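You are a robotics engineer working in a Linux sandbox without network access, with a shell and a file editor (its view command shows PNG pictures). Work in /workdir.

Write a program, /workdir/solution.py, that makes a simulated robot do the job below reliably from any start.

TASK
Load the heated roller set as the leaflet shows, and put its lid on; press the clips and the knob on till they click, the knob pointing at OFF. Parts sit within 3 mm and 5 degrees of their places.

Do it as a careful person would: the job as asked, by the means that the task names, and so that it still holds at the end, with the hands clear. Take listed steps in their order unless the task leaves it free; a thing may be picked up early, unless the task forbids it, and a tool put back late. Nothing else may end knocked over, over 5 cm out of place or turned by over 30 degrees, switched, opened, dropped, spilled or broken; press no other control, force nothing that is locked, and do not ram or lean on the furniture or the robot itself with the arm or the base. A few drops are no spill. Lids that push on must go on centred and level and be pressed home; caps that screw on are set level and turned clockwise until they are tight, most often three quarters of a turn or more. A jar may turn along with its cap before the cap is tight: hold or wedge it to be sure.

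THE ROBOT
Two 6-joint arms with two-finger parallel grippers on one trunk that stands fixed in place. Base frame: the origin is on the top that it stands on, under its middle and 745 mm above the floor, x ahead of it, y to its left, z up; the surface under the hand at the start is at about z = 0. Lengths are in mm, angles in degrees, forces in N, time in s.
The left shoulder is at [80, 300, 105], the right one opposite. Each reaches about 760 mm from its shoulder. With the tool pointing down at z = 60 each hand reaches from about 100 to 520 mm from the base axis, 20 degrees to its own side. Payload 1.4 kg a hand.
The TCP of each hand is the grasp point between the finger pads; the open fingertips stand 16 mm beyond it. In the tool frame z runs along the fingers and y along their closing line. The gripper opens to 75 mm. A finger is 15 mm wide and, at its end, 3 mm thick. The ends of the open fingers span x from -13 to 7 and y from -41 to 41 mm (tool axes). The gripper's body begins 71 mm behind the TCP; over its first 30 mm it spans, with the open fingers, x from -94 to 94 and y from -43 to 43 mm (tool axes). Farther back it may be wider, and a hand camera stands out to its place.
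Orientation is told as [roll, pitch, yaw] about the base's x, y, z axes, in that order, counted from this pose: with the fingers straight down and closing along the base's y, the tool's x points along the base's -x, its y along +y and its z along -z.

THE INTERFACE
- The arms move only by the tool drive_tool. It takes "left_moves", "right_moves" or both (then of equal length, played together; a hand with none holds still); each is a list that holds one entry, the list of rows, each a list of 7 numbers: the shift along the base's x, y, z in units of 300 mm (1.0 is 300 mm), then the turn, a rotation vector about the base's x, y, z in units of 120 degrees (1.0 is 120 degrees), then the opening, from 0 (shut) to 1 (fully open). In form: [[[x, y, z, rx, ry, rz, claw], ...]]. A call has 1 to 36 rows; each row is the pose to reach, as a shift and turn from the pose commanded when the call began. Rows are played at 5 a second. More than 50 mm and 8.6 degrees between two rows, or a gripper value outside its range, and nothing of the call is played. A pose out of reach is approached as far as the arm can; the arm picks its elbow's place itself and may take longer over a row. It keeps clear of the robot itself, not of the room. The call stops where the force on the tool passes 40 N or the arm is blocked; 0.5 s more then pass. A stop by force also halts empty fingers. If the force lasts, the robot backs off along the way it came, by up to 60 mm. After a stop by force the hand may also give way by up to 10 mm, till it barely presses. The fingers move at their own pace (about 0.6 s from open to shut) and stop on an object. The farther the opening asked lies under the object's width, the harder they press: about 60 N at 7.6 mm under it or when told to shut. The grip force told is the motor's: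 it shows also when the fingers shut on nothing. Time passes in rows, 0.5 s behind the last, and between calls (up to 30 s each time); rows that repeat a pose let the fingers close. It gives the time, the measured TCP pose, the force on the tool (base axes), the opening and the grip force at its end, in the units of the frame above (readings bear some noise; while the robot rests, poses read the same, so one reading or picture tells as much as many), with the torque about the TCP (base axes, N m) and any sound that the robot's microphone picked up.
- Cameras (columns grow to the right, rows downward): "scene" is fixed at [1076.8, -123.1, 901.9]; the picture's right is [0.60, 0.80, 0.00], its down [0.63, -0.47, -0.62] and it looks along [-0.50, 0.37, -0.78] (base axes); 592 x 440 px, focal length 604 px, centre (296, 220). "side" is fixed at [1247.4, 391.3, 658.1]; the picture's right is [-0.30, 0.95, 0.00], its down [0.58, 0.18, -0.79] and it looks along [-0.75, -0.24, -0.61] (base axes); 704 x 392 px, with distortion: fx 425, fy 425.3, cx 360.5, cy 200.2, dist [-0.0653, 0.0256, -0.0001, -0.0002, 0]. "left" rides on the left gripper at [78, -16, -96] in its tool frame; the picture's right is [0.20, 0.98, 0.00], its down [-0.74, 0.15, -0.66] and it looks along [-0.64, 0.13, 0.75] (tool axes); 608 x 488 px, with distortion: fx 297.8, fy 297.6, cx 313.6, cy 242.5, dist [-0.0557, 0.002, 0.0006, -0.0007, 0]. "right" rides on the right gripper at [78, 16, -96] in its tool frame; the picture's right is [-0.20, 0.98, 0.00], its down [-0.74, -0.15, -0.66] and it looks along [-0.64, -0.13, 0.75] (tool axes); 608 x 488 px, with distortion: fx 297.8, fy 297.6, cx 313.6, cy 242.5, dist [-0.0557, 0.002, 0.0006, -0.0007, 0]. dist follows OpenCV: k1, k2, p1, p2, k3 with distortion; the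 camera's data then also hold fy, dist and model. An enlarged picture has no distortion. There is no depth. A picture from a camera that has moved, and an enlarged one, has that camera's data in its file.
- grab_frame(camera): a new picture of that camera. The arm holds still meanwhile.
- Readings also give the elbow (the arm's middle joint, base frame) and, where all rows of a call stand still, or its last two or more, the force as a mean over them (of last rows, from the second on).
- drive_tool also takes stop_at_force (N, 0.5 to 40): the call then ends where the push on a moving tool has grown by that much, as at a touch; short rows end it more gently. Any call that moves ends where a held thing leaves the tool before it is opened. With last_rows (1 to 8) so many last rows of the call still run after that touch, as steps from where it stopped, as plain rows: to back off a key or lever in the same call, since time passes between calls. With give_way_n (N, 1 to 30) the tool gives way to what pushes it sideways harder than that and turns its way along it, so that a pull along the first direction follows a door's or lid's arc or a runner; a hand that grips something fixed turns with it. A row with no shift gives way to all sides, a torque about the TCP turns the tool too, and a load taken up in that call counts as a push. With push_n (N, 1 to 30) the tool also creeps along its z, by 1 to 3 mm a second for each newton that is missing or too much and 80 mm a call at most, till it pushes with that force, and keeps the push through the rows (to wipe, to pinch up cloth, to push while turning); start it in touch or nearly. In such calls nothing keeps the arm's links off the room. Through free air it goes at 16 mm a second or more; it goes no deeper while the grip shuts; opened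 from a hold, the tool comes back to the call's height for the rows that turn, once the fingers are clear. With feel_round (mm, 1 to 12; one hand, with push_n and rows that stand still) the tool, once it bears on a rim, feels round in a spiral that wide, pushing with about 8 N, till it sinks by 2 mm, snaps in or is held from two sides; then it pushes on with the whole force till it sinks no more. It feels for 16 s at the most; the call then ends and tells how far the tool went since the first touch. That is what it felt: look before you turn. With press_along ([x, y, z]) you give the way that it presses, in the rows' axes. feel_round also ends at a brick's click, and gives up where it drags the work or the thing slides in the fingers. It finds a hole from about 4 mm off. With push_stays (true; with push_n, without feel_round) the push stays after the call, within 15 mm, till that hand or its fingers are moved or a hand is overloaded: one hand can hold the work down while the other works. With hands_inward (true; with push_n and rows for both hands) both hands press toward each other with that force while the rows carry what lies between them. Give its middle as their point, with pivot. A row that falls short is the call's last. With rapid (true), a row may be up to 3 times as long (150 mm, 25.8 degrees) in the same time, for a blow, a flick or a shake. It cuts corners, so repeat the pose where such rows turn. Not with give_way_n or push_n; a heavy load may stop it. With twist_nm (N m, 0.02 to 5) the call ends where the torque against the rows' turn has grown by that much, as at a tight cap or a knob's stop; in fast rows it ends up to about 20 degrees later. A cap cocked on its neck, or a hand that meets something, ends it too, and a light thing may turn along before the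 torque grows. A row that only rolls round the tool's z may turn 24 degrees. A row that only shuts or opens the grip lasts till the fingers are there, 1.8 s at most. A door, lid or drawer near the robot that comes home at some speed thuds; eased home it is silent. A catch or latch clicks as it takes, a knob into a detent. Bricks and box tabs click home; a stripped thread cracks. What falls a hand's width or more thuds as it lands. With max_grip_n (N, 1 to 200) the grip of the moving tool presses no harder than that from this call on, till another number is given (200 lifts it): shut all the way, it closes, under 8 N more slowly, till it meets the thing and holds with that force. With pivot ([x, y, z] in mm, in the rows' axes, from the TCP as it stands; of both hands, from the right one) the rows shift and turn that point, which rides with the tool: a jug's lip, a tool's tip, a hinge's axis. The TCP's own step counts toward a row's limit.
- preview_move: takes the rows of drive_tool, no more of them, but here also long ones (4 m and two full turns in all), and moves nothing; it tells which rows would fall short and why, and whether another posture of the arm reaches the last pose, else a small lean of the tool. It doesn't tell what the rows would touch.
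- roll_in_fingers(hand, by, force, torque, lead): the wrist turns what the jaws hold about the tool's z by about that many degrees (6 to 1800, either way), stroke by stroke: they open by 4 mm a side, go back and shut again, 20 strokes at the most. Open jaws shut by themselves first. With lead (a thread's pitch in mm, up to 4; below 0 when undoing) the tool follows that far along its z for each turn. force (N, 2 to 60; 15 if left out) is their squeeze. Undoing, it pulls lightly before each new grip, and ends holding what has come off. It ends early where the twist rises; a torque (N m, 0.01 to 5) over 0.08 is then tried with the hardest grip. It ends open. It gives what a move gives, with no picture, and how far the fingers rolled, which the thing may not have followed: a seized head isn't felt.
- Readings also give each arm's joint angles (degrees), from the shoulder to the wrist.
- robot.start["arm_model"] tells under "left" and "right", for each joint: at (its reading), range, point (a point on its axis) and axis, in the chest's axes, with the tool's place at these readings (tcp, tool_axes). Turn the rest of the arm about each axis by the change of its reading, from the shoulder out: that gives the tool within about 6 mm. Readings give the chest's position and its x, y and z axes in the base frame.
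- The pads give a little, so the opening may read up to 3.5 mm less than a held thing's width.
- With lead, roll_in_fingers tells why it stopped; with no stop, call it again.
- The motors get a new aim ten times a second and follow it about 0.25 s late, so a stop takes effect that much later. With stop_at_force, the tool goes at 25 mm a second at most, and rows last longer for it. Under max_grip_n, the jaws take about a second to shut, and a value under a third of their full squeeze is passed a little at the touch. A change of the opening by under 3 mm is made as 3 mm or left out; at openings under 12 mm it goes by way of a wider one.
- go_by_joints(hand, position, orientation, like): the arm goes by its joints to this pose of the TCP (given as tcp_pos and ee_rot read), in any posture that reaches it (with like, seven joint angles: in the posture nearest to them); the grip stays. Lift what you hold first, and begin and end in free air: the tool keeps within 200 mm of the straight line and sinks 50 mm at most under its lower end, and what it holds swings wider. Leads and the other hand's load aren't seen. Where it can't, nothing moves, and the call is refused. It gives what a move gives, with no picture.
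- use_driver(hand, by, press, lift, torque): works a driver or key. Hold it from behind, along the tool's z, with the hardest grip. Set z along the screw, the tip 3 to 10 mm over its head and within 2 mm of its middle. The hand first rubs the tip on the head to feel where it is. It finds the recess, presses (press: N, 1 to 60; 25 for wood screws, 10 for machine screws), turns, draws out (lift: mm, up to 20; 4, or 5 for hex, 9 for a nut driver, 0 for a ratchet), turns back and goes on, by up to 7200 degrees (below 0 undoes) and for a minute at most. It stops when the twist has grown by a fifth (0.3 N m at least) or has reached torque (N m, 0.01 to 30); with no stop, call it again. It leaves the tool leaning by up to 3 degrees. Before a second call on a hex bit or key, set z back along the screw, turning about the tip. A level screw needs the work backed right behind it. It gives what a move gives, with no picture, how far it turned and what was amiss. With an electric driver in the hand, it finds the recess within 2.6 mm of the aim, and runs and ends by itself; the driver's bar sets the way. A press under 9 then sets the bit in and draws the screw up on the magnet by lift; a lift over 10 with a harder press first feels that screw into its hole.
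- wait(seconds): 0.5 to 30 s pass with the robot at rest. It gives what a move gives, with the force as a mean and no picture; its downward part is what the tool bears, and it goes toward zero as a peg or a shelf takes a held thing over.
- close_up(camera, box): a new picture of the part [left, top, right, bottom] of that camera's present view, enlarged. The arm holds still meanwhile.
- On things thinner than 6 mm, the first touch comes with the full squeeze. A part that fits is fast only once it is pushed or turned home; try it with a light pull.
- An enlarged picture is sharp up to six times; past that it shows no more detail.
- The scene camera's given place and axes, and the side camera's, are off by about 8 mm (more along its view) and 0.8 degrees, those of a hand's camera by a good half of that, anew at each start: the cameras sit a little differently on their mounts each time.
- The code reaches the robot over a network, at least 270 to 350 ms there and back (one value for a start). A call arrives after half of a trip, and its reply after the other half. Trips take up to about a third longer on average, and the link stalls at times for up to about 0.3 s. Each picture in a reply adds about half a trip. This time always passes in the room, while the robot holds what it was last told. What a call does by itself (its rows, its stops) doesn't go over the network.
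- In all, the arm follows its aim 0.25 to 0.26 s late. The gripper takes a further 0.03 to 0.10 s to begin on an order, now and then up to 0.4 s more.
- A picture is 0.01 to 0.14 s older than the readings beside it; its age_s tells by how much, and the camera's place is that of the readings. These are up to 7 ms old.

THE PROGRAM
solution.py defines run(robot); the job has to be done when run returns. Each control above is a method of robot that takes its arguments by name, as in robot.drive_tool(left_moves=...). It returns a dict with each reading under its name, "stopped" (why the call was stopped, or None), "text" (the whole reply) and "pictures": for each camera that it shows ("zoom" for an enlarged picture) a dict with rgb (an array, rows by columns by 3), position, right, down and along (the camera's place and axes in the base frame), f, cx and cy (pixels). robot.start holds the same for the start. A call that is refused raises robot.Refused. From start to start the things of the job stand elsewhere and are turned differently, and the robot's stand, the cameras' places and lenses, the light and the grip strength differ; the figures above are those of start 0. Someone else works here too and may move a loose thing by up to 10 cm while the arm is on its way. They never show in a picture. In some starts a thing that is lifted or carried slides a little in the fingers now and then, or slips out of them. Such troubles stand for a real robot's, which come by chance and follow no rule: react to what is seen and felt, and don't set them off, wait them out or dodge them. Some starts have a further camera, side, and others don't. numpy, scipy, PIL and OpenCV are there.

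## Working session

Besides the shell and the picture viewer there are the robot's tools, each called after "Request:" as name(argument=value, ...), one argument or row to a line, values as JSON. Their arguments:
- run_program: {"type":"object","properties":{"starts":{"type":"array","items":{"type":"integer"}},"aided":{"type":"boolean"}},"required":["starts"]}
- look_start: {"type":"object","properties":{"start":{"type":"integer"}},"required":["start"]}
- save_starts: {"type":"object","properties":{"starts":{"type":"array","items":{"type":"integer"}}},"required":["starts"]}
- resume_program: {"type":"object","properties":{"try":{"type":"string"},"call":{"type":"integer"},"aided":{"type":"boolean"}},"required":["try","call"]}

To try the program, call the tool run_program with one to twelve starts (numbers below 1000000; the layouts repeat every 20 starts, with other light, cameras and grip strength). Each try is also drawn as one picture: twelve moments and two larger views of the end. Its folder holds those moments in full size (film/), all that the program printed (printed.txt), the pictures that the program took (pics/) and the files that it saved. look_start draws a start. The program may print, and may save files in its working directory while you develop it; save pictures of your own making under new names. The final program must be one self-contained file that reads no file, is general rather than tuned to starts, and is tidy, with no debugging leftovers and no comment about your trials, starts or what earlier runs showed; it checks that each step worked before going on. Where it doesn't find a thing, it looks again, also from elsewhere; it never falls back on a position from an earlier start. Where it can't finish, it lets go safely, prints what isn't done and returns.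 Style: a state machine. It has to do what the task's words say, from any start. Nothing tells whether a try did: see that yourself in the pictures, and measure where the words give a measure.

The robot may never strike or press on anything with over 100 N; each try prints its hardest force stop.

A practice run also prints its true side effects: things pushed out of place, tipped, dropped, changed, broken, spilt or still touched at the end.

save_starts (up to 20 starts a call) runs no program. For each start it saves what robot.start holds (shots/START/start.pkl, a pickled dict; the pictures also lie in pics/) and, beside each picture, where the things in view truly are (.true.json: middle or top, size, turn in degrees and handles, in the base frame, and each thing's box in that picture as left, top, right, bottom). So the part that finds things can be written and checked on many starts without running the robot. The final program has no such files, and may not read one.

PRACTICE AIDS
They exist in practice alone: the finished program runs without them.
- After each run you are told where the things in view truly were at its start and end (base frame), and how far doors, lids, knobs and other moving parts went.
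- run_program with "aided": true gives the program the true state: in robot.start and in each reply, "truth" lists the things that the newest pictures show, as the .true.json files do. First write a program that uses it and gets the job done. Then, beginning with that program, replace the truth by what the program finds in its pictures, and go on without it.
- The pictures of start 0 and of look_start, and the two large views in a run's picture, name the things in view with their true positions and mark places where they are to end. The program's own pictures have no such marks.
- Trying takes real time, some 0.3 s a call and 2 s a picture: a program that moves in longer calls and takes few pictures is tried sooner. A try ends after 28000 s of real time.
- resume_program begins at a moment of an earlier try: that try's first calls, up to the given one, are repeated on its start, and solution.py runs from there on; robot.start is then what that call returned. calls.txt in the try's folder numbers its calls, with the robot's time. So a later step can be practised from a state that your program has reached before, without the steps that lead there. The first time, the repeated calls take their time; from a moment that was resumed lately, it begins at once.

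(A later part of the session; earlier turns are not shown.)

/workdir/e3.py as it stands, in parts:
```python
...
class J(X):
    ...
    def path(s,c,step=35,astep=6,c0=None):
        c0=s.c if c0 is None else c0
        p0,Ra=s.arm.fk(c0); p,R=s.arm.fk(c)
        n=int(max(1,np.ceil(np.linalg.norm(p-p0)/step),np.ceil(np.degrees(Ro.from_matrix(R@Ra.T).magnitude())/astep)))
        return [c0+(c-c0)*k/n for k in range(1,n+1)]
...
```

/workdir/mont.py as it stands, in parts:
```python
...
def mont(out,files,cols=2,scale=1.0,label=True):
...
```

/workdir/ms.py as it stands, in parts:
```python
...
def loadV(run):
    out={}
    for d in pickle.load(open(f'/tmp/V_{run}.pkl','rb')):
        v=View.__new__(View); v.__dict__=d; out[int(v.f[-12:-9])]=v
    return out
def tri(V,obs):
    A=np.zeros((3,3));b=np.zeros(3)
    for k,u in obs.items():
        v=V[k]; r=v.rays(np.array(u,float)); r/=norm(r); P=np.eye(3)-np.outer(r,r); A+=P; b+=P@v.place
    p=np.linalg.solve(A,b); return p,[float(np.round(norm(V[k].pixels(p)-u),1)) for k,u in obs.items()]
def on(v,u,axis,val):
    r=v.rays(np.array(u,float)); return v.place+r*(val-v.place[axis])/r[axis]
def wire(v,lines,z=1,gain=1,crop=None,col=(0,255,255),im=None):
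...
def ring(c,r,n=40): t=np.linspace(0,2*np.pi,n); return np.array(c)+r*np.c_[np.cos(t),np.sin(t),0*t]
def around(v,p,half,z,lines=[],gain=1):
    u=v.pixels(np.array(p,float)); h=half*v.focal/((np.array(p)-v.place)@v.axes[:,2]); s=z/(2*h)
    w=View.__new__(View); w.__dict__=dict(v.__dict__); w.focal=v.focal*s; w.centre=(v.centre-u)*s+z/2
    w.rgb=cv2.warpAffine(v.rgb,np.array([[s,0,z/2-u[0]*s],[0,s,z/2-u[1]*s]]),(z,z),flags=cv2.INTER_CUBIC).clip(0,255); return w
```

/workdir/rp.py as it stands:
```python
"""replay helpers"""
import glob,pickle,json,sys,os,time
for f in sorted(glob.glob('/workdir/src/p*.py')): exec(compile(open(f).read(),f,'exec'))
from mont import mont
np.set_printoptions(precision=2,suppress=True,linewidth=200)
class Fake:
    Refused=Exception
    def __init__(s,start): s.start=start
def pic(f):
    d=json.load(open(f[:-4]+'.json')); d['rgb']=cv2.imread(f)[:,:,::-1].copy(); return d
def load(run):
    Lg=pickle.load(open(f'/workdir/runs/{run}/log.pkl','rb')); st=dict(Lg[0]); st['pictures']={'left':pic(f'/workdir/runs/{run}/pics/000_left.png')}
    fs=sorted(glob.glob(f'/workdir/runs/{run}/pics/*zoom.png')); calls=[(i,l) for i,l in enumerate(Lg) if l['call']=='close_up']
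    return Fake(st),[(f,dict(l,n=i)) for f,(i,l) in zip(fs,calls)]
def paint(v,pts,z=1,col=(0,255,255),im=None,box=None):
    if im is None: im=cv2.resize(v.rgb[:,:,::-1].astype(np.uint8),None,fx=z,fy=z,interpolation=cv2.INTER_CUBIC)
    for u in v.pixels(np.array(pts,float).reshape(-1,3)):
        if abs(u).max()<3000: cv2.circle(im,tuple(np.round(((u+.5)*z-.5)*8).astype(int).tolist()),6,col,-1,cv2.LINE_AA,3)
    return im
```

View /workdir/v/a.png

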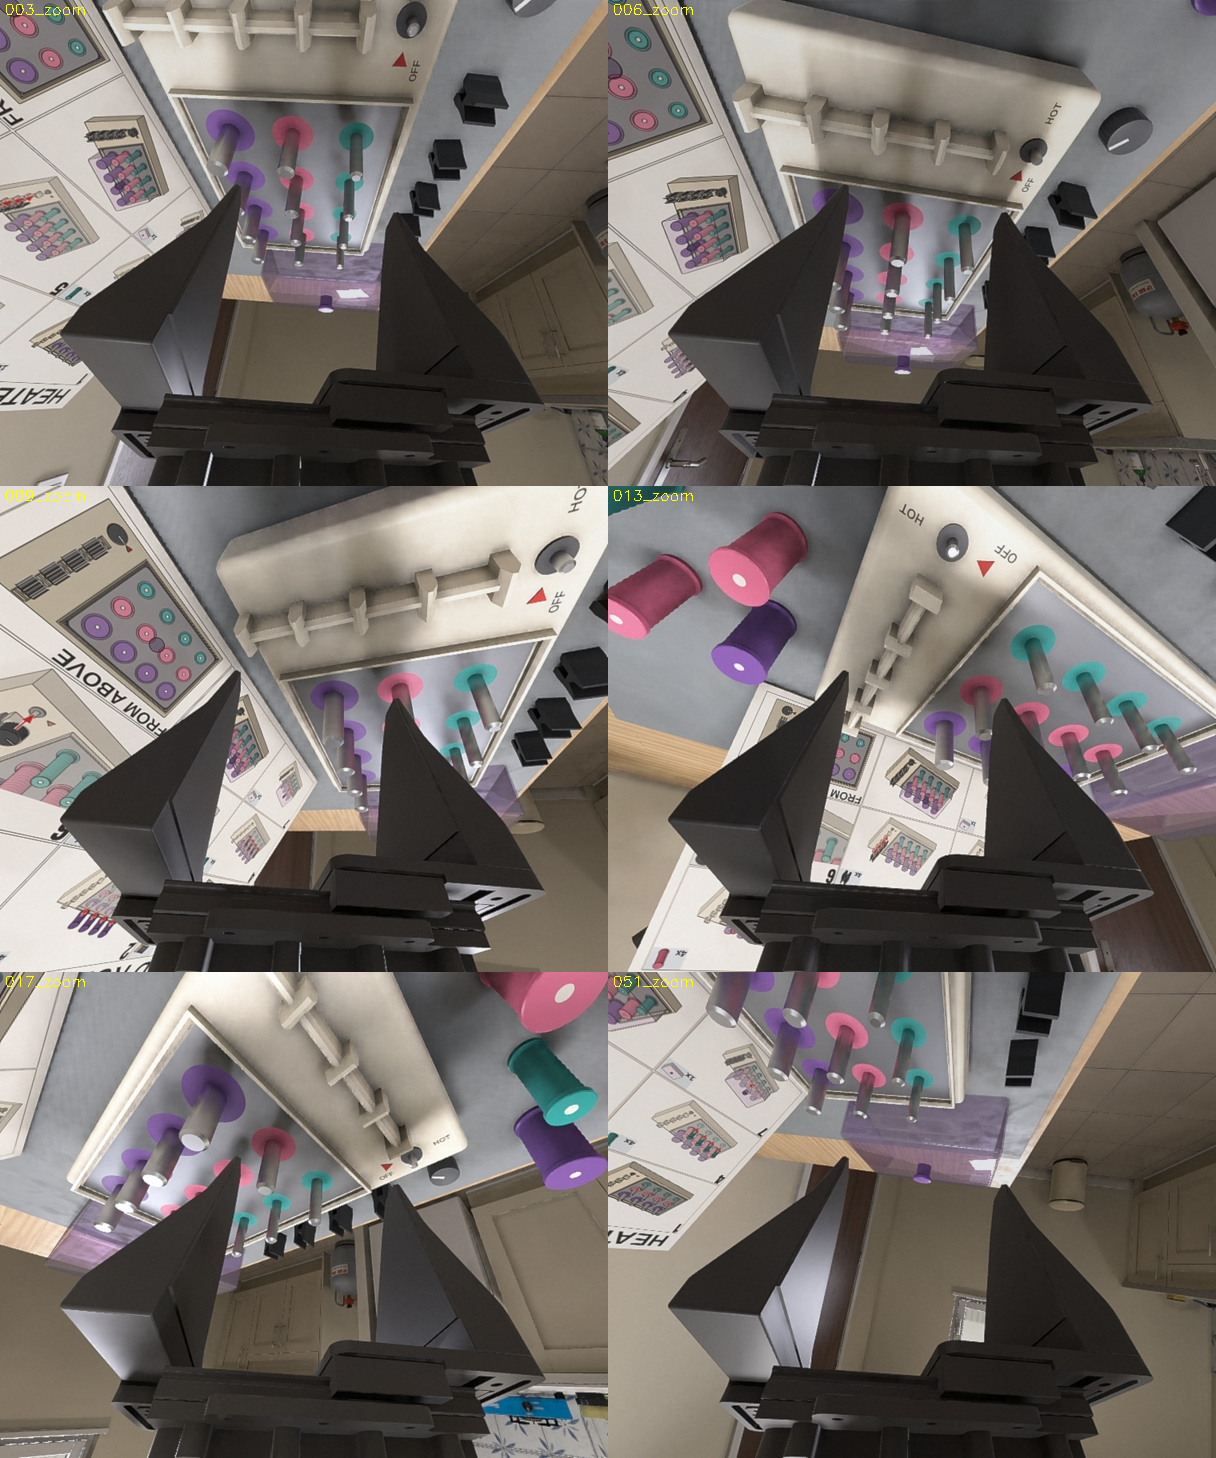

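```bash
cd /workdir && python3 - <<'E'
from ms import *
V=loadV('014_start19')
print({k:np.round(v.place) for k,v in V.items()})
print([a for a in V[3].__dict__])
ims=[]
def rect(x0,x1,y,z): return [[x0,-y,z],[x1,-y,z],[x1,y,z],[x0,y,z],[x0,-y,z]]
def dense(l): l=np.array(l,float); return np.vstack([np.linspace(a,b,40) for a,b in zip(l,l[1:])])
for k,p in [(3,(-70,85,54)),(6,(-70,85,54)),(9,(-70,-85,54)),(13,(-70,85,54)),(17,(-70,-85,54)),(14,(-70,85,54)),(18,(-70,-85,54)),(21,(-70,85,54)),(10,(-70,-85,54))]:
    w=around(V[k],p,16,400)
    im=wire(w,[],1)
    ims.append(im)
mont('v/a.png',ims,3)
E
```

```text
{3: array([-182.,   33.,  235.]), 6: array([-200.,   -6.,  198.]), 7: array([-200.,   -6.,  198.]), 9: array([-200.,  -13.,  197.]), 10: array([-200.,  -13.,  197.]), 13: array([-145.,  111.,  206.]), 14: array([-146.,  111.,  207.]), 17: array([-158.,  -81.,  206.]), 18: array([-158.,  -81.,  206.]), 20: array([-208.,   50.,  215.]), 21: array([-207.,   50.,  215.]), 24: array([-172.,  149.,  182.]), 25: array([-172.,  150.,  182.]), 28: array([-128.,  214.,  170.]), 29: array([-128.,  214.,  169.]), 31: array([-92., 226.,  91.]), 32: array([-92., 226.,  91.]), 35: array([-152.,  222.,  111.]), 36: array([-151.,  221.,  111.]), 39: array([-122.,  131.,  120.]), 40: array([-122.,  132.,  120.]), 42: array([-119.,   73.,  205.]), 45: array([-46.,  75., 163.]), 48: array([ 30.,  78., 130.]), 49: array([ 30.,  78., 130.]), 51: array([-107.,  120.,  219.])}
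['rgb', 'focal', 'centre', 'size', 'q', 'load', 'width', 'place', 'axes', 'free', 'known_colours', 'f', 'tool', 'report', 'x', 'ok']
```

View /workdir/v/a.png

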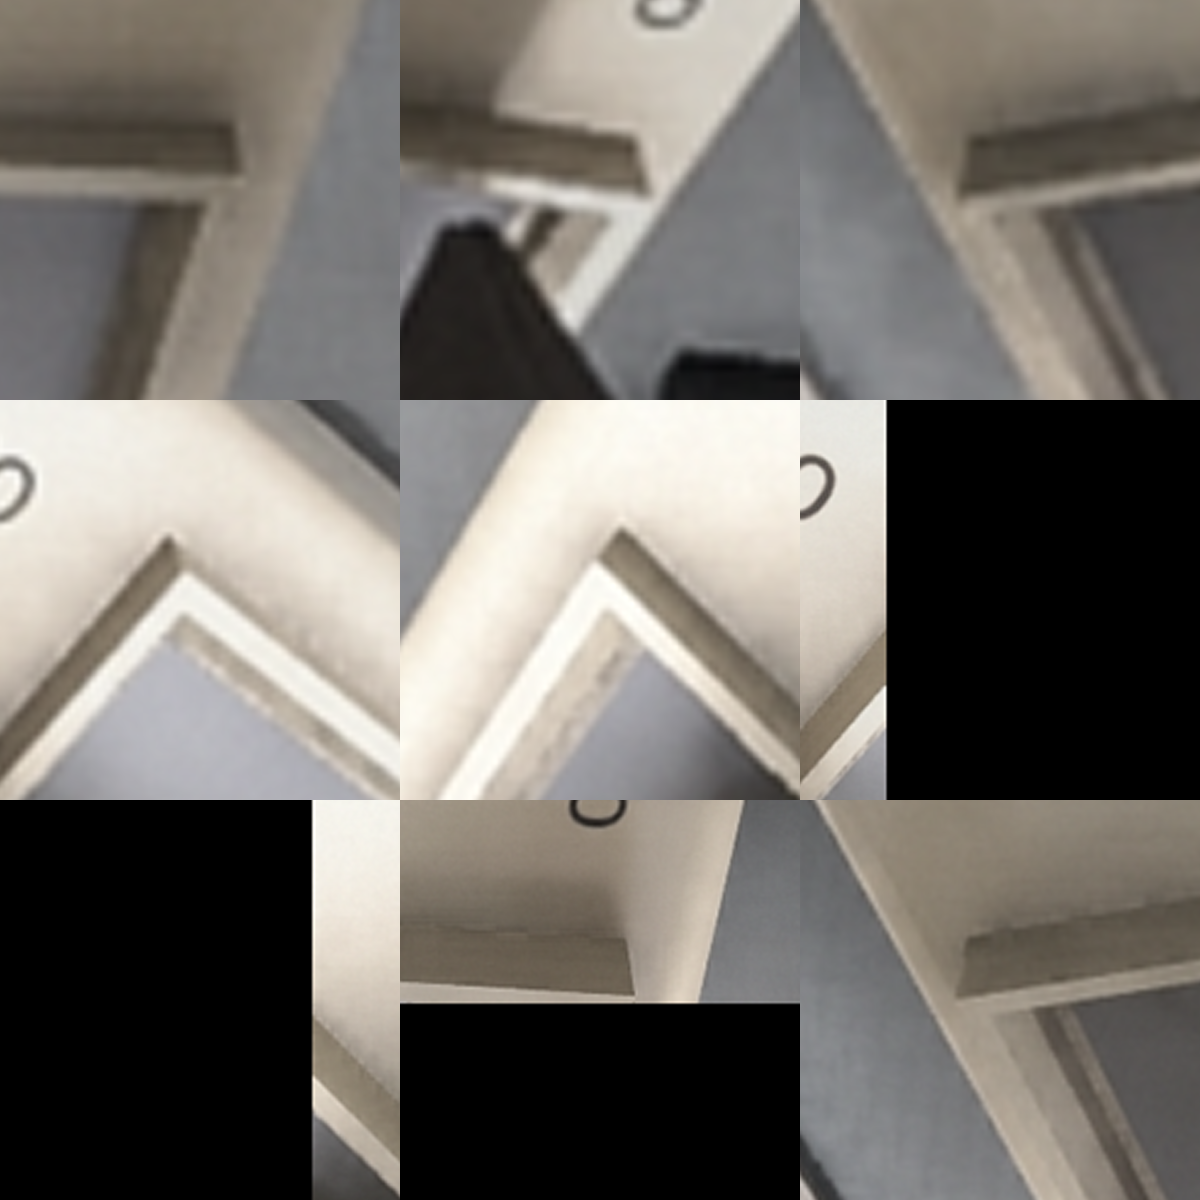

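```bash
cd /workdir && python3 - <<'E'
from ms import *
V=loadV('014_start19')
W={k:around(V[k],p,16,400) for k,p in [(3,(-70,85,54)),(6,(-70,85,54)),(9,(-70,-85,54)),(13,(-70,85,54)),(17,(-70,-85,54)),(21,(-70,85,54)),(10,(-70,-85,54))]}
print('outer top',tri(W,{3:(243,175),6:(251,196),13:(187,172),21:(234,195)}))
print('outer bot',tri(W,{3:(235,123),6:(236,141),13:(169,136),21:(226,139)}))
print('inner top',tri(W,{3:(205,200),6:(212,214),13:(183,211)}))
print('r outer top',tri(W,{9:(157,200),17:(197,162),10:(157,197)}))
print('r outer bot',tri(W,{9:(170,136),17:(222,126)}))
print(on(W[17],(211,208),2,57),on(W[17],(197,162),2,57),on(W[13],(183,211),2,57),on(W[13],(187,172),2,57),on(W[17],(222,126),2,51),on(W[13],(169,136),2,51))
# lid
ims=[]
def rect(x0,x1,y0,y1,z): return [[x0,y0,z],[x1,y0,z],[x1,y1,z],[x0,y1,z],[x0,y0,z]]
def dense(l): l=np.array(l,float); return np.vstack([np.linspace(a,b,10) for a,b in zip(l,l[1:])])
L=[dense(rect(275-81,275+81,40-107,40+107,z)) for z in (9,83)]+[ring((275,40,z),r) for r,z in ((8.5,83),(11,99),(11,105))]
for k,h in ((48,130),(51,140),(45,140),(3,140)):
    w=around(V[k],(275,40,60),h,600); ims.append(wire(w,L,1))
for k in (49,48): w=around(V[k],(275,40,95),25,600); ims.append(wire(w,L,1))
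mont('v/a.png',ims,2)
E
```

```text
outer top (array([-74.25,  86.56,  57.67]), [2.5, 3.5, 1.2, 4.5])
outer bot (array([-74.5 ,  86.55,  51.41]), [3.9, 2.6, 0.4, 2.1])
inner top (array([-72.19,  84.33,  57.64]), [1.2, 1.8, 1.3])
r outer top (array([-74.45, -86.29,  57.95]), [1.3, 0.1, 1.7])
r outer bot (array([-74.12, -86.47,  50.62]), [0.3, 0.7])
[-71.9  -84.09  57.  ] [-73.91 -86.32  57.  ] [-71.95  84.27  57.  ] [-73.93  86.37  57.  ] [-74.37 -86.47  51.  ] [-74.33  86.49  51.  ]
```

View /workdir/v/a.png

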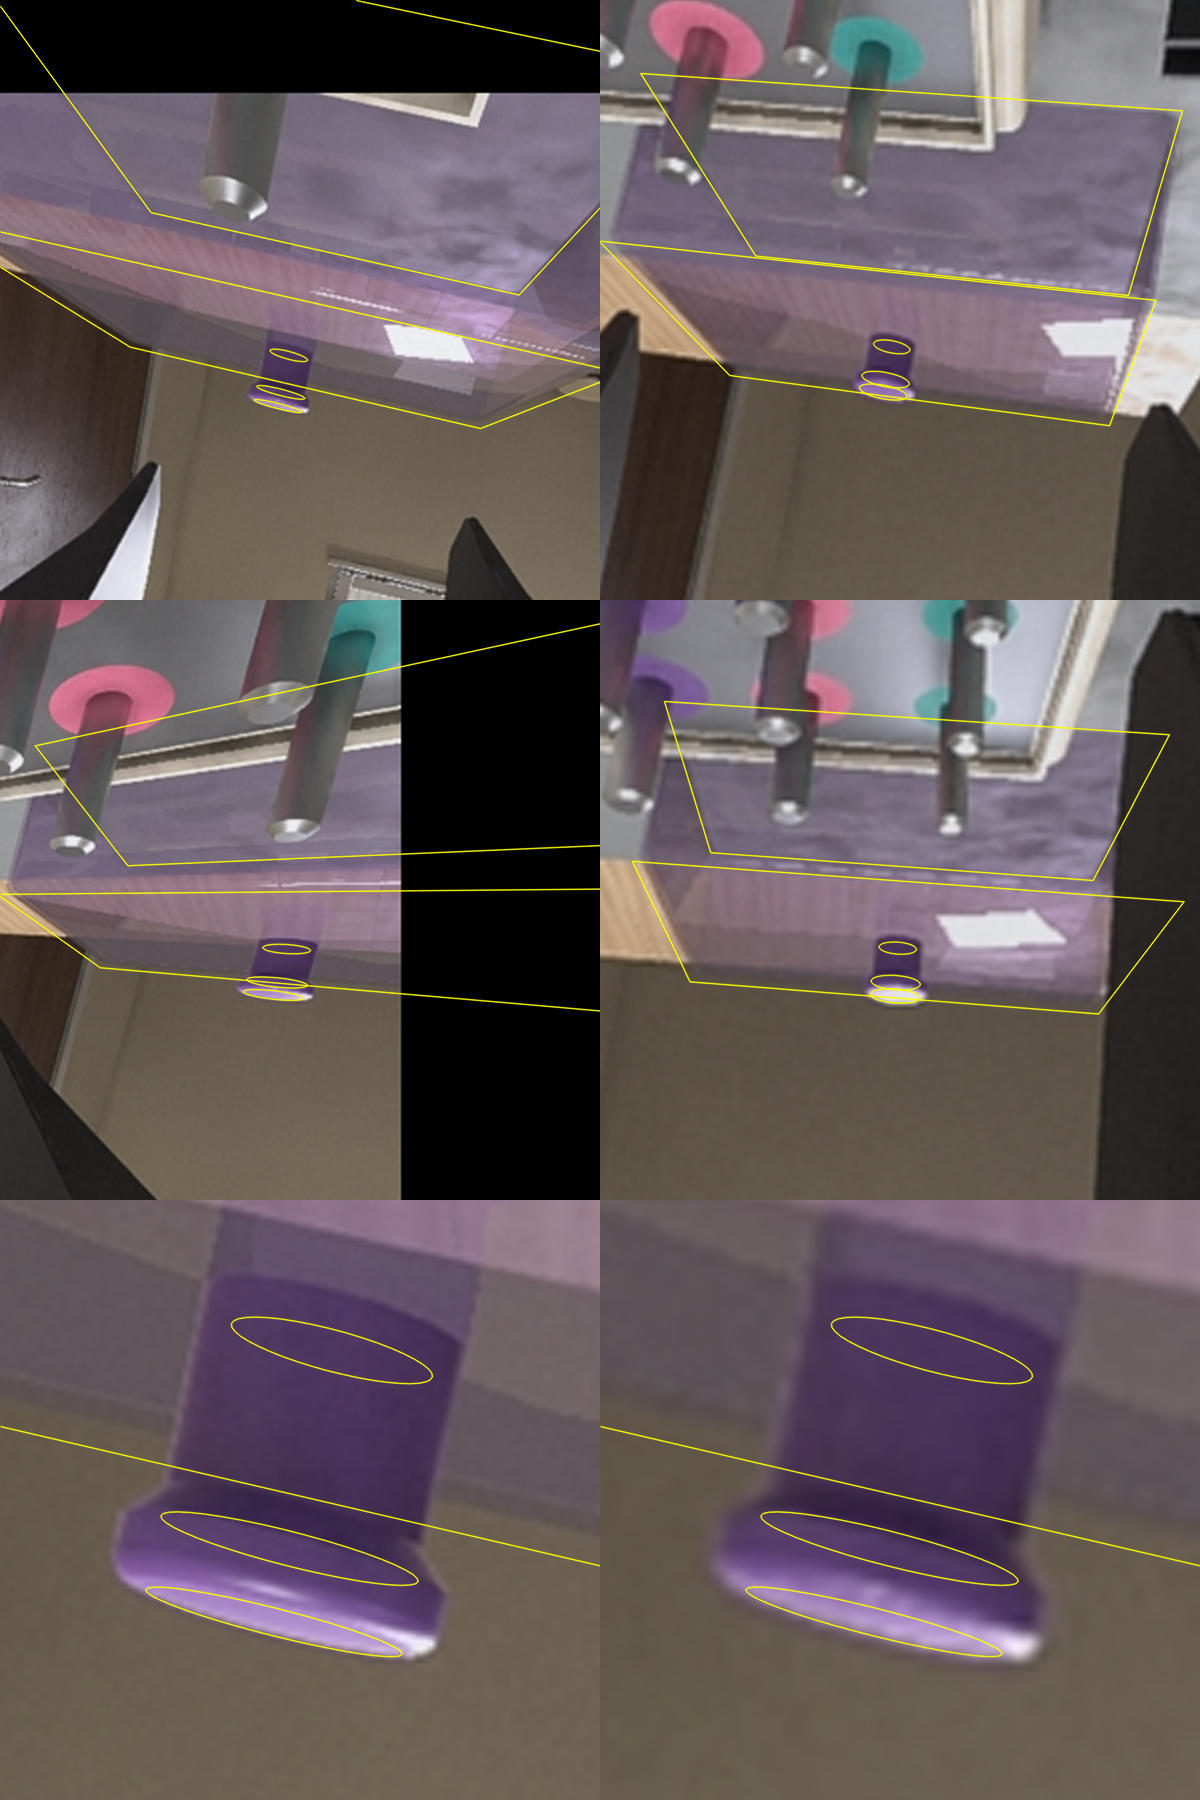

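```bash
cd /workdir && python3 - <<'E'
import glob,os,numpy as np,collections
for d in sorted(glob.glob('runs/*')):
    try:
        L=[l.split() for l in open(d+'/calls.txt')]
        c=collections.Counter(l[3] for l in L)
        t0=os.path.getmtime(d+'/solution.py'); t1=os.path.getmtime(d+'/printed.txt'); t2=os.path.getmtime(d+'/pics'); t3=os.path.getmtime(d)
        print(d[5:],'sim',L[-1][1],'real %.0f pics %.0f dir %.0f'%(t1-t0,t2-t0,t3-t0),len(glob.glob(d+'/pics/*.png')),dict(c))
    except Exception as e: print(d,e)
E
```

```text
runs/002_start1 [Errno 2] No such file or directory: 'runs/002_start1/calls.txt'
003_start0 sim 4.0 real 1 pics 17 dir 29 12 {'close_up': 8}
004_start1 sim 9.8 real 1 pics 40 dir 52 24 {'close_up': 20}
004_start15 sim 8.8 real 1 pics 37 dir 49 24 {'close_up': 20}
004_start4 sim 9.6 real 1 pics 39 dir 51 24 {'close_up': 20}
004_start6 sim 9.2 real 1 pics 37 dir 50 24 {'close_up': 20}
005_start13 sim 77.1 real 178 pics 75 dir 191 14 {'drive_tool': 53, 'grab_frame': 10}
006_start15 sim 36.0 real 187 pics 187 dir 262 17 {'drive_tool': 18, 'grab_frame': 10, 'close_up': 3}
007_start15 sim 6.4 real 29 pics 16 dir 47 5 {'go_by_joints': 1, 'drive_tool': 1, 'grab_frame': 1, 'wait': 1}
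007_start16 sim 6.6 real 32 pics 17 dir 49 5 {'go_by_joints': 1, 'drive_tool': 1, 'grab_frame': 1, 'wait': 1}
007_start17 sim 6.6 real 30 pics 17 dir 47 5 {'go_by_joints': 1, 'drive_tool': 1, 'grab_frame': 1, 'wait': 1}
008_start15 sim 168.7 real 6 pics 731 dir 760 49 {'go_by_joints': 1, 'drive_tool': 81, 'grab_frame': 45, 'wait': 3}
008_start16 sim 176.6 real 6 pics 767 dir 795 49 {'go_by_joints': 1, 'drive_tool': 81, 'grab_frame': 45, 'wait': 3}
008_start17 sim 172.0 real 6 pics 740 dir 768 49 {'go_by_joints': 1, 'drive_tool': 81, 'grab_frame': 45, 'wait': 3}
009_start15 sim 70.8 real 458 pics 434 dir 530 19 {'go_by_joints': 1, 'drive_tool': 31, 'close_up': 8, 'grab_frame': 7}
010_start16 sim 41.6 real 267 pics 258 dir 348 15 {'go_by_joints': 1, 'drive_tool': 18, 'grab_frame': 5, 'close_up': 6}
011_start16 sim 55.0 real 391 pics 367 dir 411 14 {'go_by_joints': 4, 'drive_tool': 20, 'grab_frame': 4, 'close_up': 6}
012_start16 sim 61.8 real 374 pics 340 dir 442 14 {'go_by_joints': 4, 'drive_tool': 20, 'grab_frame': 4, 'close_up': 6}
013_start16 sim 37.2 real 224 pics 212 dir 289 11 {'go_by_joints': 1, 'drive_tool': 14, 'grab_frame': 3, 'close_up': 4}
014_start14 sim 255.0 real 1189 pics 311 dir 1227 30 {'go_by_joints': 1, 'drive_tool': 85, 'close_up': 26, 'wait': 14}
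014_start19 sim 259.5 real 1221 pics 314 dir 1253 30 {'go_by_joints': 1, 'drive_tool': 85, 'close_up': 26, 'wait': 14}
015_start14 sim 80.9 real 470 pics 384 dir 599 20 {'go_by_joints': 1, 'close_up': 16, 'drive_tool': 22}
015_start19 sim 90.5 real 525 pics 390 dir 667 20 {'go_by_joints': 1, 'close_up': 16, 'drive_tool': 26}
016_start14 sim 176.3 real 934 pics 895 dir 1078 30 {'go_by_joints': 1, 'close_up': 26, 'drive_tool': 60}
016_start19 sim 859.5 real 5778 pics 5688 dir 6146 104 {'go_by_joints': 1, 'close_up': 100, 'drive_tool': 344}
017_start19 sim 692.8 real 3170 pics 3109 dir 3230 6 {'go_by_joints': 1, 'close_up': 88, 'drive_tool': 275}
018_start19 sim 739.0 real 441 pics 449 dir 579 10 {'go_by_joints': 1, 'close_up': 92, 'drive_tool': 297}
019_start19 sim 951.3 real 2443 pics 2032 dir 2681 4 {'go_by_joints': 1, 'close_up': 98, 'drive_tool': 397}
020_start19 sim 880.8 real 872 pics 604 dir 1053 2 {'go_by_joints': 1, 'close_up': 102, 'drive_tool': 355}
021_start19 sim 847.5 real 520 pics 524 dir 647 9 {'go_by_joints': 1, 'close_up': 104, 'drive_tool': 335}
022_start19 sim 908.6 real 508 pics 510 dir 610 7 {'go_by_joints': 1, 'close_up': 107, 'drive_tool': 366}
023_start19 sim 942.4 real 701 pics 704 dir 801 11 {'go_by_joints': 2, 'close_up': 116, 'drive_tool': 373, 'wait': 1}
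```

```bash
cd /workdir && cat e7.py; cat runs/013_start16/printed.txt | cut -c1-260; cat runs/012_start16/printed.txt | cut -c1-200 | tail -22
```

```text
def lid(x):
    x.grab('scene')
    t=[t for t in x.last_truth() if t['name']=='roller lid'][0]; print('   LID',t['centre'],t['yaw'],t['tilt']); return np.array(t['centre'])
def run(robot):
    x=K(robot); x.begin()
    x.line([600,275,170],tool(-8,50),g=0)
    x.line([700,265,150],tool(-8,65),g=0); c=lid(x)
    for f,roll,g in ((6.5,50,0),(6.5,-14,.5)):
        R=tool(-5,68 if g==0 else 64,roll); y=c[1]+(82 if g==0 else 107+4); z=0 if g==0 else -2
        x0=c[0]-(62 if g==0 else 76)
        x.line([x0-5,y,115],R,g=g); x.line([x0,y,84+z],R,step=6); 
        x.line(x.p+[0,0,-4],R,F=np.array([0,0,-f])); print(x.c-x.q()); x.zoom('side',[750,260,90],260)
        for k in range(2):
            x.line(x.p+[-9,0,0],R,F=np.array([-3,0,-f]),step=2,relax=False,hold=0); print(x.c-x.q()); 
            if x.last['stopped']: return
        x.zoom('side',[750,260,90],260)
        c=lid(x)
        x.line(x.p+[-3,0,25],R)
   line [600. 275. 170.] got [598.  276.3 167.3] F [-0.8, -0.1, -1.3] rot [-0.1, -49.2, -7.6] t 4.2
   line [700. 265. 150.] got [697.6 266.7 147.5] F [-1.3, 0.6, -0.6] rot [0.5, -64.3, -8.4] t 6.5
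   LID [825.0, 182.0, 57.0] -90.0 0
   line [758. 264. 115.] got [757.4 264.  118.7] F [0.9, 0.1, 0.2] rot [62.2, -37.2, -77.5] t 10.3
   line [763. 264.  84.] got [763.1 263.5  89. ] F [-2.2, -0.6, -1.0] rot [62.4, -36.7, -77.8] t 12.8
   line [763.1 263.5  85. ] got [761.7 263.7  83.8] F [-5.7, 0.8, 4.7] rot [61.6, -36.6, -77.3] t 14.6
[ 0.   3.1  1.6  7.5 -0.3  1. ]
   line [752.7 263.7  83.8] got [753.2 263.9  84.2] F [12.8, -1.4, 5.0] rot [62.4, -36.9, -77.7] t 17.0
[0.2 1.3 3.4 8.7 1.  1.3]
   line [744.2 263.9  84.2] got [744.6 263.5  84.3] F [13.0, 0.0, 5.4] rot [62.2, -36.8, -77.4] t 18.9
[0.6 1.2 3.6 8.4 0.8 1.2]
   LID [825.0, 182.0, 57.0] -90.0 0
   line [741.6 263.5 109.3] got [740.9 265.2 103.8] F [0.0, 0.4, -1.6] rot [61.4, -36.5, -77.1] t 21.8
   line [744. 293. 115.] got [743.2 294.6 119.9] F [-4.2, 0.0, -0.9] rot [-25.5, -61.4, 23.9] t 25.7
   line [749. 293.  82.] got [748.5 292.6  87.2] F [-6.7, -0.2, -1.4] rot [-26.7, -61.1, 25.1] t 28.4
   line [748.5 292.6  83.2] got [745.4 292.   78.8] F [4.4, 0.9, 6.8] rot [-25.6, -59.5, 23.9] t 30.0
[ 0.   2.7  2.1  6.   0.5 -0.4]
   line [736.4 292.   78.8] got [715.1 290.9  48.1] F [0.2, 0.2, 2.4] rot [-22.0, -53.9, 20.9] t 32.5
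[ 0.1  1.3  1.5  2.9  0.3 -0.6]
   line [706.1 290.9  48.1] got [689.6 290.7  26.8] F [12.7, 0.6, 7.4] rot [-21.6, -55.3, 20.4] t 34.3
[-0.   1.1  3.3  2.5  1.2 -0.8]
   LID [825.0, 182.0, 57.0] -90.0 0
   line [686.6 290.7  51.8] got [686.7 290.3  48.2] F [3.9, 0.6, -0.4] rot [-25.9, -60.1, 24.2] t 37.2
push t 16.1 p [764.8 263.4  89.7] rot [-67.8, -33.3, 73.3] F [1.9, -0.7, 3.4] w 0.0 31.9 
drag t 19.7 p [762.  263.3  77.9] rot [-74.5, -34.8, 77.1] F [8.8, 0.5, 4.7] w 0.0 32.4 
   LID [825.0, 182.0, 57.0] -90.0 0
up t 22.3 p [746.3 264.6  82.9] rot [-67.2, -33.4, 74.2] F [13.5, 1.0, -3.4] w 0.0 32.0 
up t 23.6 p [734.5 262.9 135.8] rot [-67.8, -33.4, 74.1] F [4.0, -0.7, -1.3] w 0.0 32.0 
sync t 25.0 p [704.4 254.6 128.8] rot [-8.3, -64.0, 2.2] F [-0.9, 1.1, -4.4] w 0.0 32.5 
   line [759. 264. 120.] got [757.8 263.6 123.3] F [1.7, -1.7, 0.5] rot [-66.0, -33.2, 72.1] t 28.8
   line [763. 264.  92.] got [762.6 263.5  96.3] F [2.7, -0.9, 0.3] rot [-66.3, -32.8, 72.4] t 31.2
push t 34.1 p [769.7 263.4  79.3] rot [-71.1, -34.0, 75.0] F [2.2, -0.1, 4.1] w 0.0 31.9 
drag t 38.2 p [770.1 262.9  80.2] rot [-81.3, -35.5, 81.0] F [-1.0, -0.1, 1.2] w 0.0 32.4 stopped in row 11 (left hand): the arm was blocked (hand on something outside); the commanded pose is now the 
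   LID [825.0, 182.0, 57.0] -90.0 0
up t 40.8 p [763.  262.7 139.5] rot [-82.1, -35.6, 81.4] F [3.9, 0.4, -1.3] w 0.0 32.0 
up t 42.1 p [752.8 262.3 174. ] rot [-81.1, -35.5, 80.8] F [2.0, -0.8, -2.5] w 0.0 32.1 
sync t 43.5 p [704.8 251.7 130.1] rot [-9.8, -64.5, 2.5] F [-0.1, 0.1, -5.1] w 0.0 32.2 
   line [759. 287. 120.] got [757.5 287.  123.9] F [-1.9, -1.3, 0.2] rot [-64.7, -37.7, 69.7] t 47.0
   line [763. 287.  74.] got [762.9 286.2  79.5] F [-7.4, -0.6, -0.7] rot [-65.0, -37.4, 70.1] t 50.1
push t 53.0 p [765.8 286.7  70.3] rot [-66.5, -37.9, 70.9] F [1.6, 0.0, 4.1] w 45.4 0.0 
drag t 56.6 p [762.1 286.7  62.5] rot [-73.9, -35.5, 75.8] F [8.4, 1.6, 5.8] w 45.4 0.1 
   LID [825.0, 182.0, 57.0] -90.0 0
up t 59.2 p [743.6 288.4  72.8] rot [-66.5, -36.6, 71.4] F [10.5, 1.1, -1.8] w 45.4 0.0 
up t 60.4 p [735.4 292.2 117.5] rot [-66.7, -38.0, 72.4] F [6.8, -0.2, -0.2] w 45.4 0.0 
sync t 61.8 p [703.8 247.1 136.1] rot [-10.2, -65.0, 1.8] F [-2.0, -0.1, -2.5] w 45.4 0.0 
```

```bash
cd /workdir && tail -25 runs/010_start16/solution.py; cat runs/010_start16/printed.txt | cut -c1-200; tail -22 runs/009_start15/solution.py;  cat runs/009_start15/printed.txt | cut -c1-200 | tail -25
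```

```text
            q1,e=s.arm.ik(p0+(p-p0)*k/n,Ro.from_rotvec(rv*k/n).as_matrix()@Ra,q); e>1 and print("short",e)
            d=q1-q; o=np.where(d>.03,UP,np.where(d<-.03,-DN,o)); q=q1
            f=0 if F is None else np.degrees(s.jac(q)[:3].T@F/1000/KP)
            cs.append(q+o+f)
        cs+=[cs[-1]]*hold
        if relax: cs.append(q+f+(UP-DN)/2)
        r=s.play(cs,**kw); print('   line',p,'got',s.p,'F',r['left_contact_force'],'rot',r['left_ee_rot'],'t',r['time']); return r
def tr(x,names=('roller lid','roller heater')):
    x.grab('side')
    print('   ',[(t['name'],t['centre'],t['yaw'],t['tilt']) for t in x.last_truth() if t['name'] in names])
K.last_truth=lambda s:s.log[-1].get('truth',[])
def lid(x):
    x.grab('scene')
    t=[t for t in x.last_truth() if t['name']=='roller lid'][0]; print('   LID',t['centre'],t['yaw'],t['tilt']); return np.array(t['centre'])
def run(robot):
    x=K(robot); x.begin()
    x.line([600,275,170],tool(-8,50),g=0)
    x.line([700,255,150],tool(-8,65),g=0); c=lid(x)
    x.line([735,255,125]); c=lid(x)
    for f in (4,8,14):
        y=max(c[1]+50,262)
        x.line([c[0]-70,y,115],tool(-8,68)); x.line([c[0]-70,y,97],step=6); x.line(x.p+[0,0,-2],step=6,F=np.array([0,0,-f*1.]),hold=2); x.zoom('side',[750,260,90],260)
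        p=x.p.copy()
        x.line(p+[-14,0,0],step=3,F=np.array([0,0,-f*1.]),relax=False); x.zoom('side',[750,260,90],260); c=lid(x)
        x.line(x.p+[0,0,20])
   line [600. 275. 170.] got [598.6 275.4 167.6] F [1.2, -0.1, -0.4] rot [-0.1, -49.3, -8.0] t 4.2
   line [700. 255. 150.] got [698.2 256.1 148.7] F [2.0, 0.7, 0.6] rot [-0.3, -64.5, -7.6] t 6.5
   LID [825.0, 182.0, 57.0] -90.0 0
   line [735. 255. 125.] got [732.5 256.  121.9] F [-9.2, 0.5, -3.5] rot [-0.4, -64.0, -7.4] t 8.7
   LID [825.0, 182.0, 57.0] -90.0 0
   line [755. 262. 115.] got [752.3 262.  116.3] F [-7.9, -0.8, -2.6] rot [0.2, -67.6, -8.0] t 10.7
   line [755. 262.  97.] got [754.3 261.7 102.5] F [-6.8, -0.4, -1.4] rot [0.4, -68.0, -8.1] t 12.8
   line [754.3 261.7 100.5] got [751.  261.2  85.5] F [-6.6, 0.5, 0.7] rot [-0.1, -66.2, -7.7] t 14.6
   line [737.  261.2  85.5] got [738.7 261.5  85.7] F [12.7, 0.0, 3.8] rot [0.0, -66.6, -7.8] t 17.2
   LID [825.0, 182.0, 57.0] -90.0 0
   line [738.7 261.5 105.7] got [738.1 261.7 100.4] F [-1.8, 0.4, -1.3] rot [0.0, -66.3, -7.8] t 19.9
   line [755. 262. 115.] got [756.1 262.6 130. ] F [-9.0, -0.3, -2.0] rot [0.8, -69.7, -8.5] t 21.4
   line [755. 262.  97.] got [754.  261.7 101.8] F [-4.1, 0.1, -1.2] rot [0.9, -69.8, -8.6] t 23.9
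 stopped in row 6 (left hand): the arm was blocked (hand on something outside); the commanded pose is now the measured one
   line [754.  261.7  99.8] got [751.2 262.2  85.7] F [0.4, -1.0, 0.0] rot [0.8, -68.5, -8.2] t 26.5
   line [737.2 262.2  85.7] got [740.7 262.6  85.8] F [13.4, -0.5, 1.7] rot [1.2, -69.7, -8.6] t 29.1
   LID [825.0, 182.0, 57.0] -90.0 0
   line [740.7 262.6 105.8] got [773.5 261.2 196.8] F [1.4, 0.6, 2.4] rot [16.5, -83.8, -23.6] t 32.1
   line [755. 262. 115.] got [788.6 260.3 208.2] F [-8.0, 0.4, -0.9] rot [15.0, -83.6, -22.7] t 34.2
   line [755. 262.  97.] got [801.3 260.  249.8] F [1.4, -0.8, 0.2] rot [110.3, -87.4, -117.9] t 35.5
   line [801.3 260.  247.8] got [802.9 260.  231.8] F [3.5, -0.5, -1.1] rot [62.5, -87.6, -70.1] t 36.6
   line [788.9 260.  231.8] got [787.2 260.7 200.3] F [6.3, -0.4, -1.7] rot [19.8, -84.7, -27.5] t 39.2
   LID [825.0, 182.0, 57.0] -90.0 0
   line [787.2 260.7 220.3] got [794.7 260.8 306.4] F [-2.6, -0.2, 1.5] rot [160.3, -80.7, -167.7] t 41.6
    x.line([470,190,170],tool(-15,10))  if 0 else None
    x.line([440,190,170],tool(-15,20))
    for g in (1,.66,.33,0):
        x.play([x.c],g=g); x.take(robot.close_up(camera='left',box=[100,100,520,436]),'z')
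    x.line([380,280,170],tool(-73,25),g=1); x.zoom('side',x.p+[0,20,60],420)
    x.line([380,280,170],tool(17,25),g=1); x.zoom('side',x.p+[0,0,60],420)
    x.line([700,275,150],tool(-8,63),g=0); x.line([752,270,120]); x.grab()
    x.line([752,270,100],step=7); x.line([752,270,96],step=7,F=np.array([0,0,-5.])); x.zoom('side',[750,270,90],300)
    p=x.p.copy()
    x.line(p+[-20,0,0],step=4,F=np.array([0,0,-5.])); tr(x)
    x.zoom('side',[750,270,90],300)
    x.line(x.p+[0,0,50])
    x.line([560,200,170],tool(-15,45)); x.line([455,120,130],tool(-24,18),g=0); x.line([458,120,74],step=10)
    for f in (5,10,20,30):
        x.line(x.p,F=np.array([0,0,-f*1.]),hold=3); print(x.c-x.q())
    x.line(x.p); x.line(x.p+[0,0,60])
    x.line([500,142,150],tool(-15,30),g=.5); x.line([509,142,115]); x.grab(); x.line([509,142,88],step=10); x.grab()
    x.play([x.c],g=0); x.show('grip')
    for f in (5,10,15):
        x.line(x.p+[-8,0,0],step=4,F=np.array([-f,0,0.])); tr(x)
        if x.p[0]<492: break
    x.line(x.p,g=.5); x.line(x.p+[0,0,60])
   line [560. 200. 170.] got [560.7 198.7 172. ] F [-2.0, -0.1, -1.0] rot [0.0, -45.6, -15.3] t 37.2
   line [455. 120. 130.] got [456.8 119.2 131.8] F [-2.0, 0.7, -2.9] rot [-0.1, -18.6, -24.1] t 39.7
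   line [458. 120.  74.] got [457.  120.2  75.3] F [-1.1, -0.4, -0.7] rot [0.0, -18.4, -24.3] t 42.2
   line [457.  120.2  75.3] got [455.5 120.4  72.9] F [-1.4, 1.0, 0.8] rot [0.1, -17.9, -24.4] t 44.0
[-0.1  1.   0.5  0.9  0.   0. ]
   line [455.5 120.4  72.9] got [453.6 121.   69.8] F [-3.5, 2.5, 6.4] rot [0.1, -17.1, -24.5] t 45.8
[-0.   2.3  1.8  1.5 -0.   0.1]
   line [453.6 121.   69.8] got [452.1 121.1  67.9] F [-4.8, 3.5, 16.8] rot [0.0, -17.3, -24.5] t 47.6
[-0.   6.   2.8  4.   0.1  0. ]
   line [452.1 121.1  67.9] got [448.8 121.8  60.9] F [0.8, -1.1, 26.1] rot [-0.1, -15.9, -24.6] t 49.4
[-0.1  7.8  5.4  4.8  0.1  0. ]
   line [448.8 121.8  60.9] got [454.  120.5  71. ] F [0.1, 0.8, 1.1] rot [0.1, -17.8, -24.5] t 51.2
   line [454.  120.5 131. ] got [457.6 119.7 135.5] F [3.7, -0.7, 2.5] rot [0.1, -19.0, -24.5] t 53.2
   line [500. 142. 150.] got [498.4 141.6 149.4] F [3.4, -1.9, 1.4] rot [0.0, -29.5, -15.2] t 55.2
   line [509. 142. 115.] got [507.9 143.  111.7] F [1.3, -0.5, 0.7] rot [0.1, -28.7, -15.4] t 56.9
   line [509. 142.  88.] got [507.8 142.6  88.6] F [0.4, 0.3, -0.5] rot [0.1, -28.4, -15.2] t 59.1
grip t 60.8 p [507.3 140.5  88.8] rot [0.3, -28.5, -15.6] F [0.4, -2.7, -0.9] w 13.2 58.7 
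   line [499.3 140.5  88.8] got [504.  138.7  88.4] F [6.3, -3.0, -0.8] rot [1.3, -29.4, -16.0] t 62.6
    [('roller heater', [550.0, 142.0, 53.0], 180.0, 0), ('roller lid', [828.0, 229.0, 57.0], -89.0, 0)]
   line [496.  138.7  88.4] got [500.7 136.3  88. ] F [7.0, -0.6, -0.8] rot [2.1, -30.3, -16.2] t 64.6
    [('roller heater', [548.0, 142.0, 53.0], 180.0, 0), ('roller lid', [828.0, 229.0, 57.0], -89.0, 0)]
   line [492.7 136.3  88. ] got [491.  135.8  87.2] F [12.6, 0.8, -0.4] rot [2.2, -30.0, -16.1] t 66.7
    [('roller heater', [540.0, 142.0, 53.0], 179.0, 0), ('roller lid', [828.0, 229.0, 57.0], -89.0, 0)]
   line [491.  135.8  87.2] got [486.6 134.3  91.7] F [2.6, -1.4, 2.1] rot [2.1, -29.1, -16.4] t 69.0
   line [486.6 134.3 151.7] got [489.1 132.5 158.3] F [-0.9, 0.1, -0.5] rot [1.9, -30.3, -16.4] t 70.8
```

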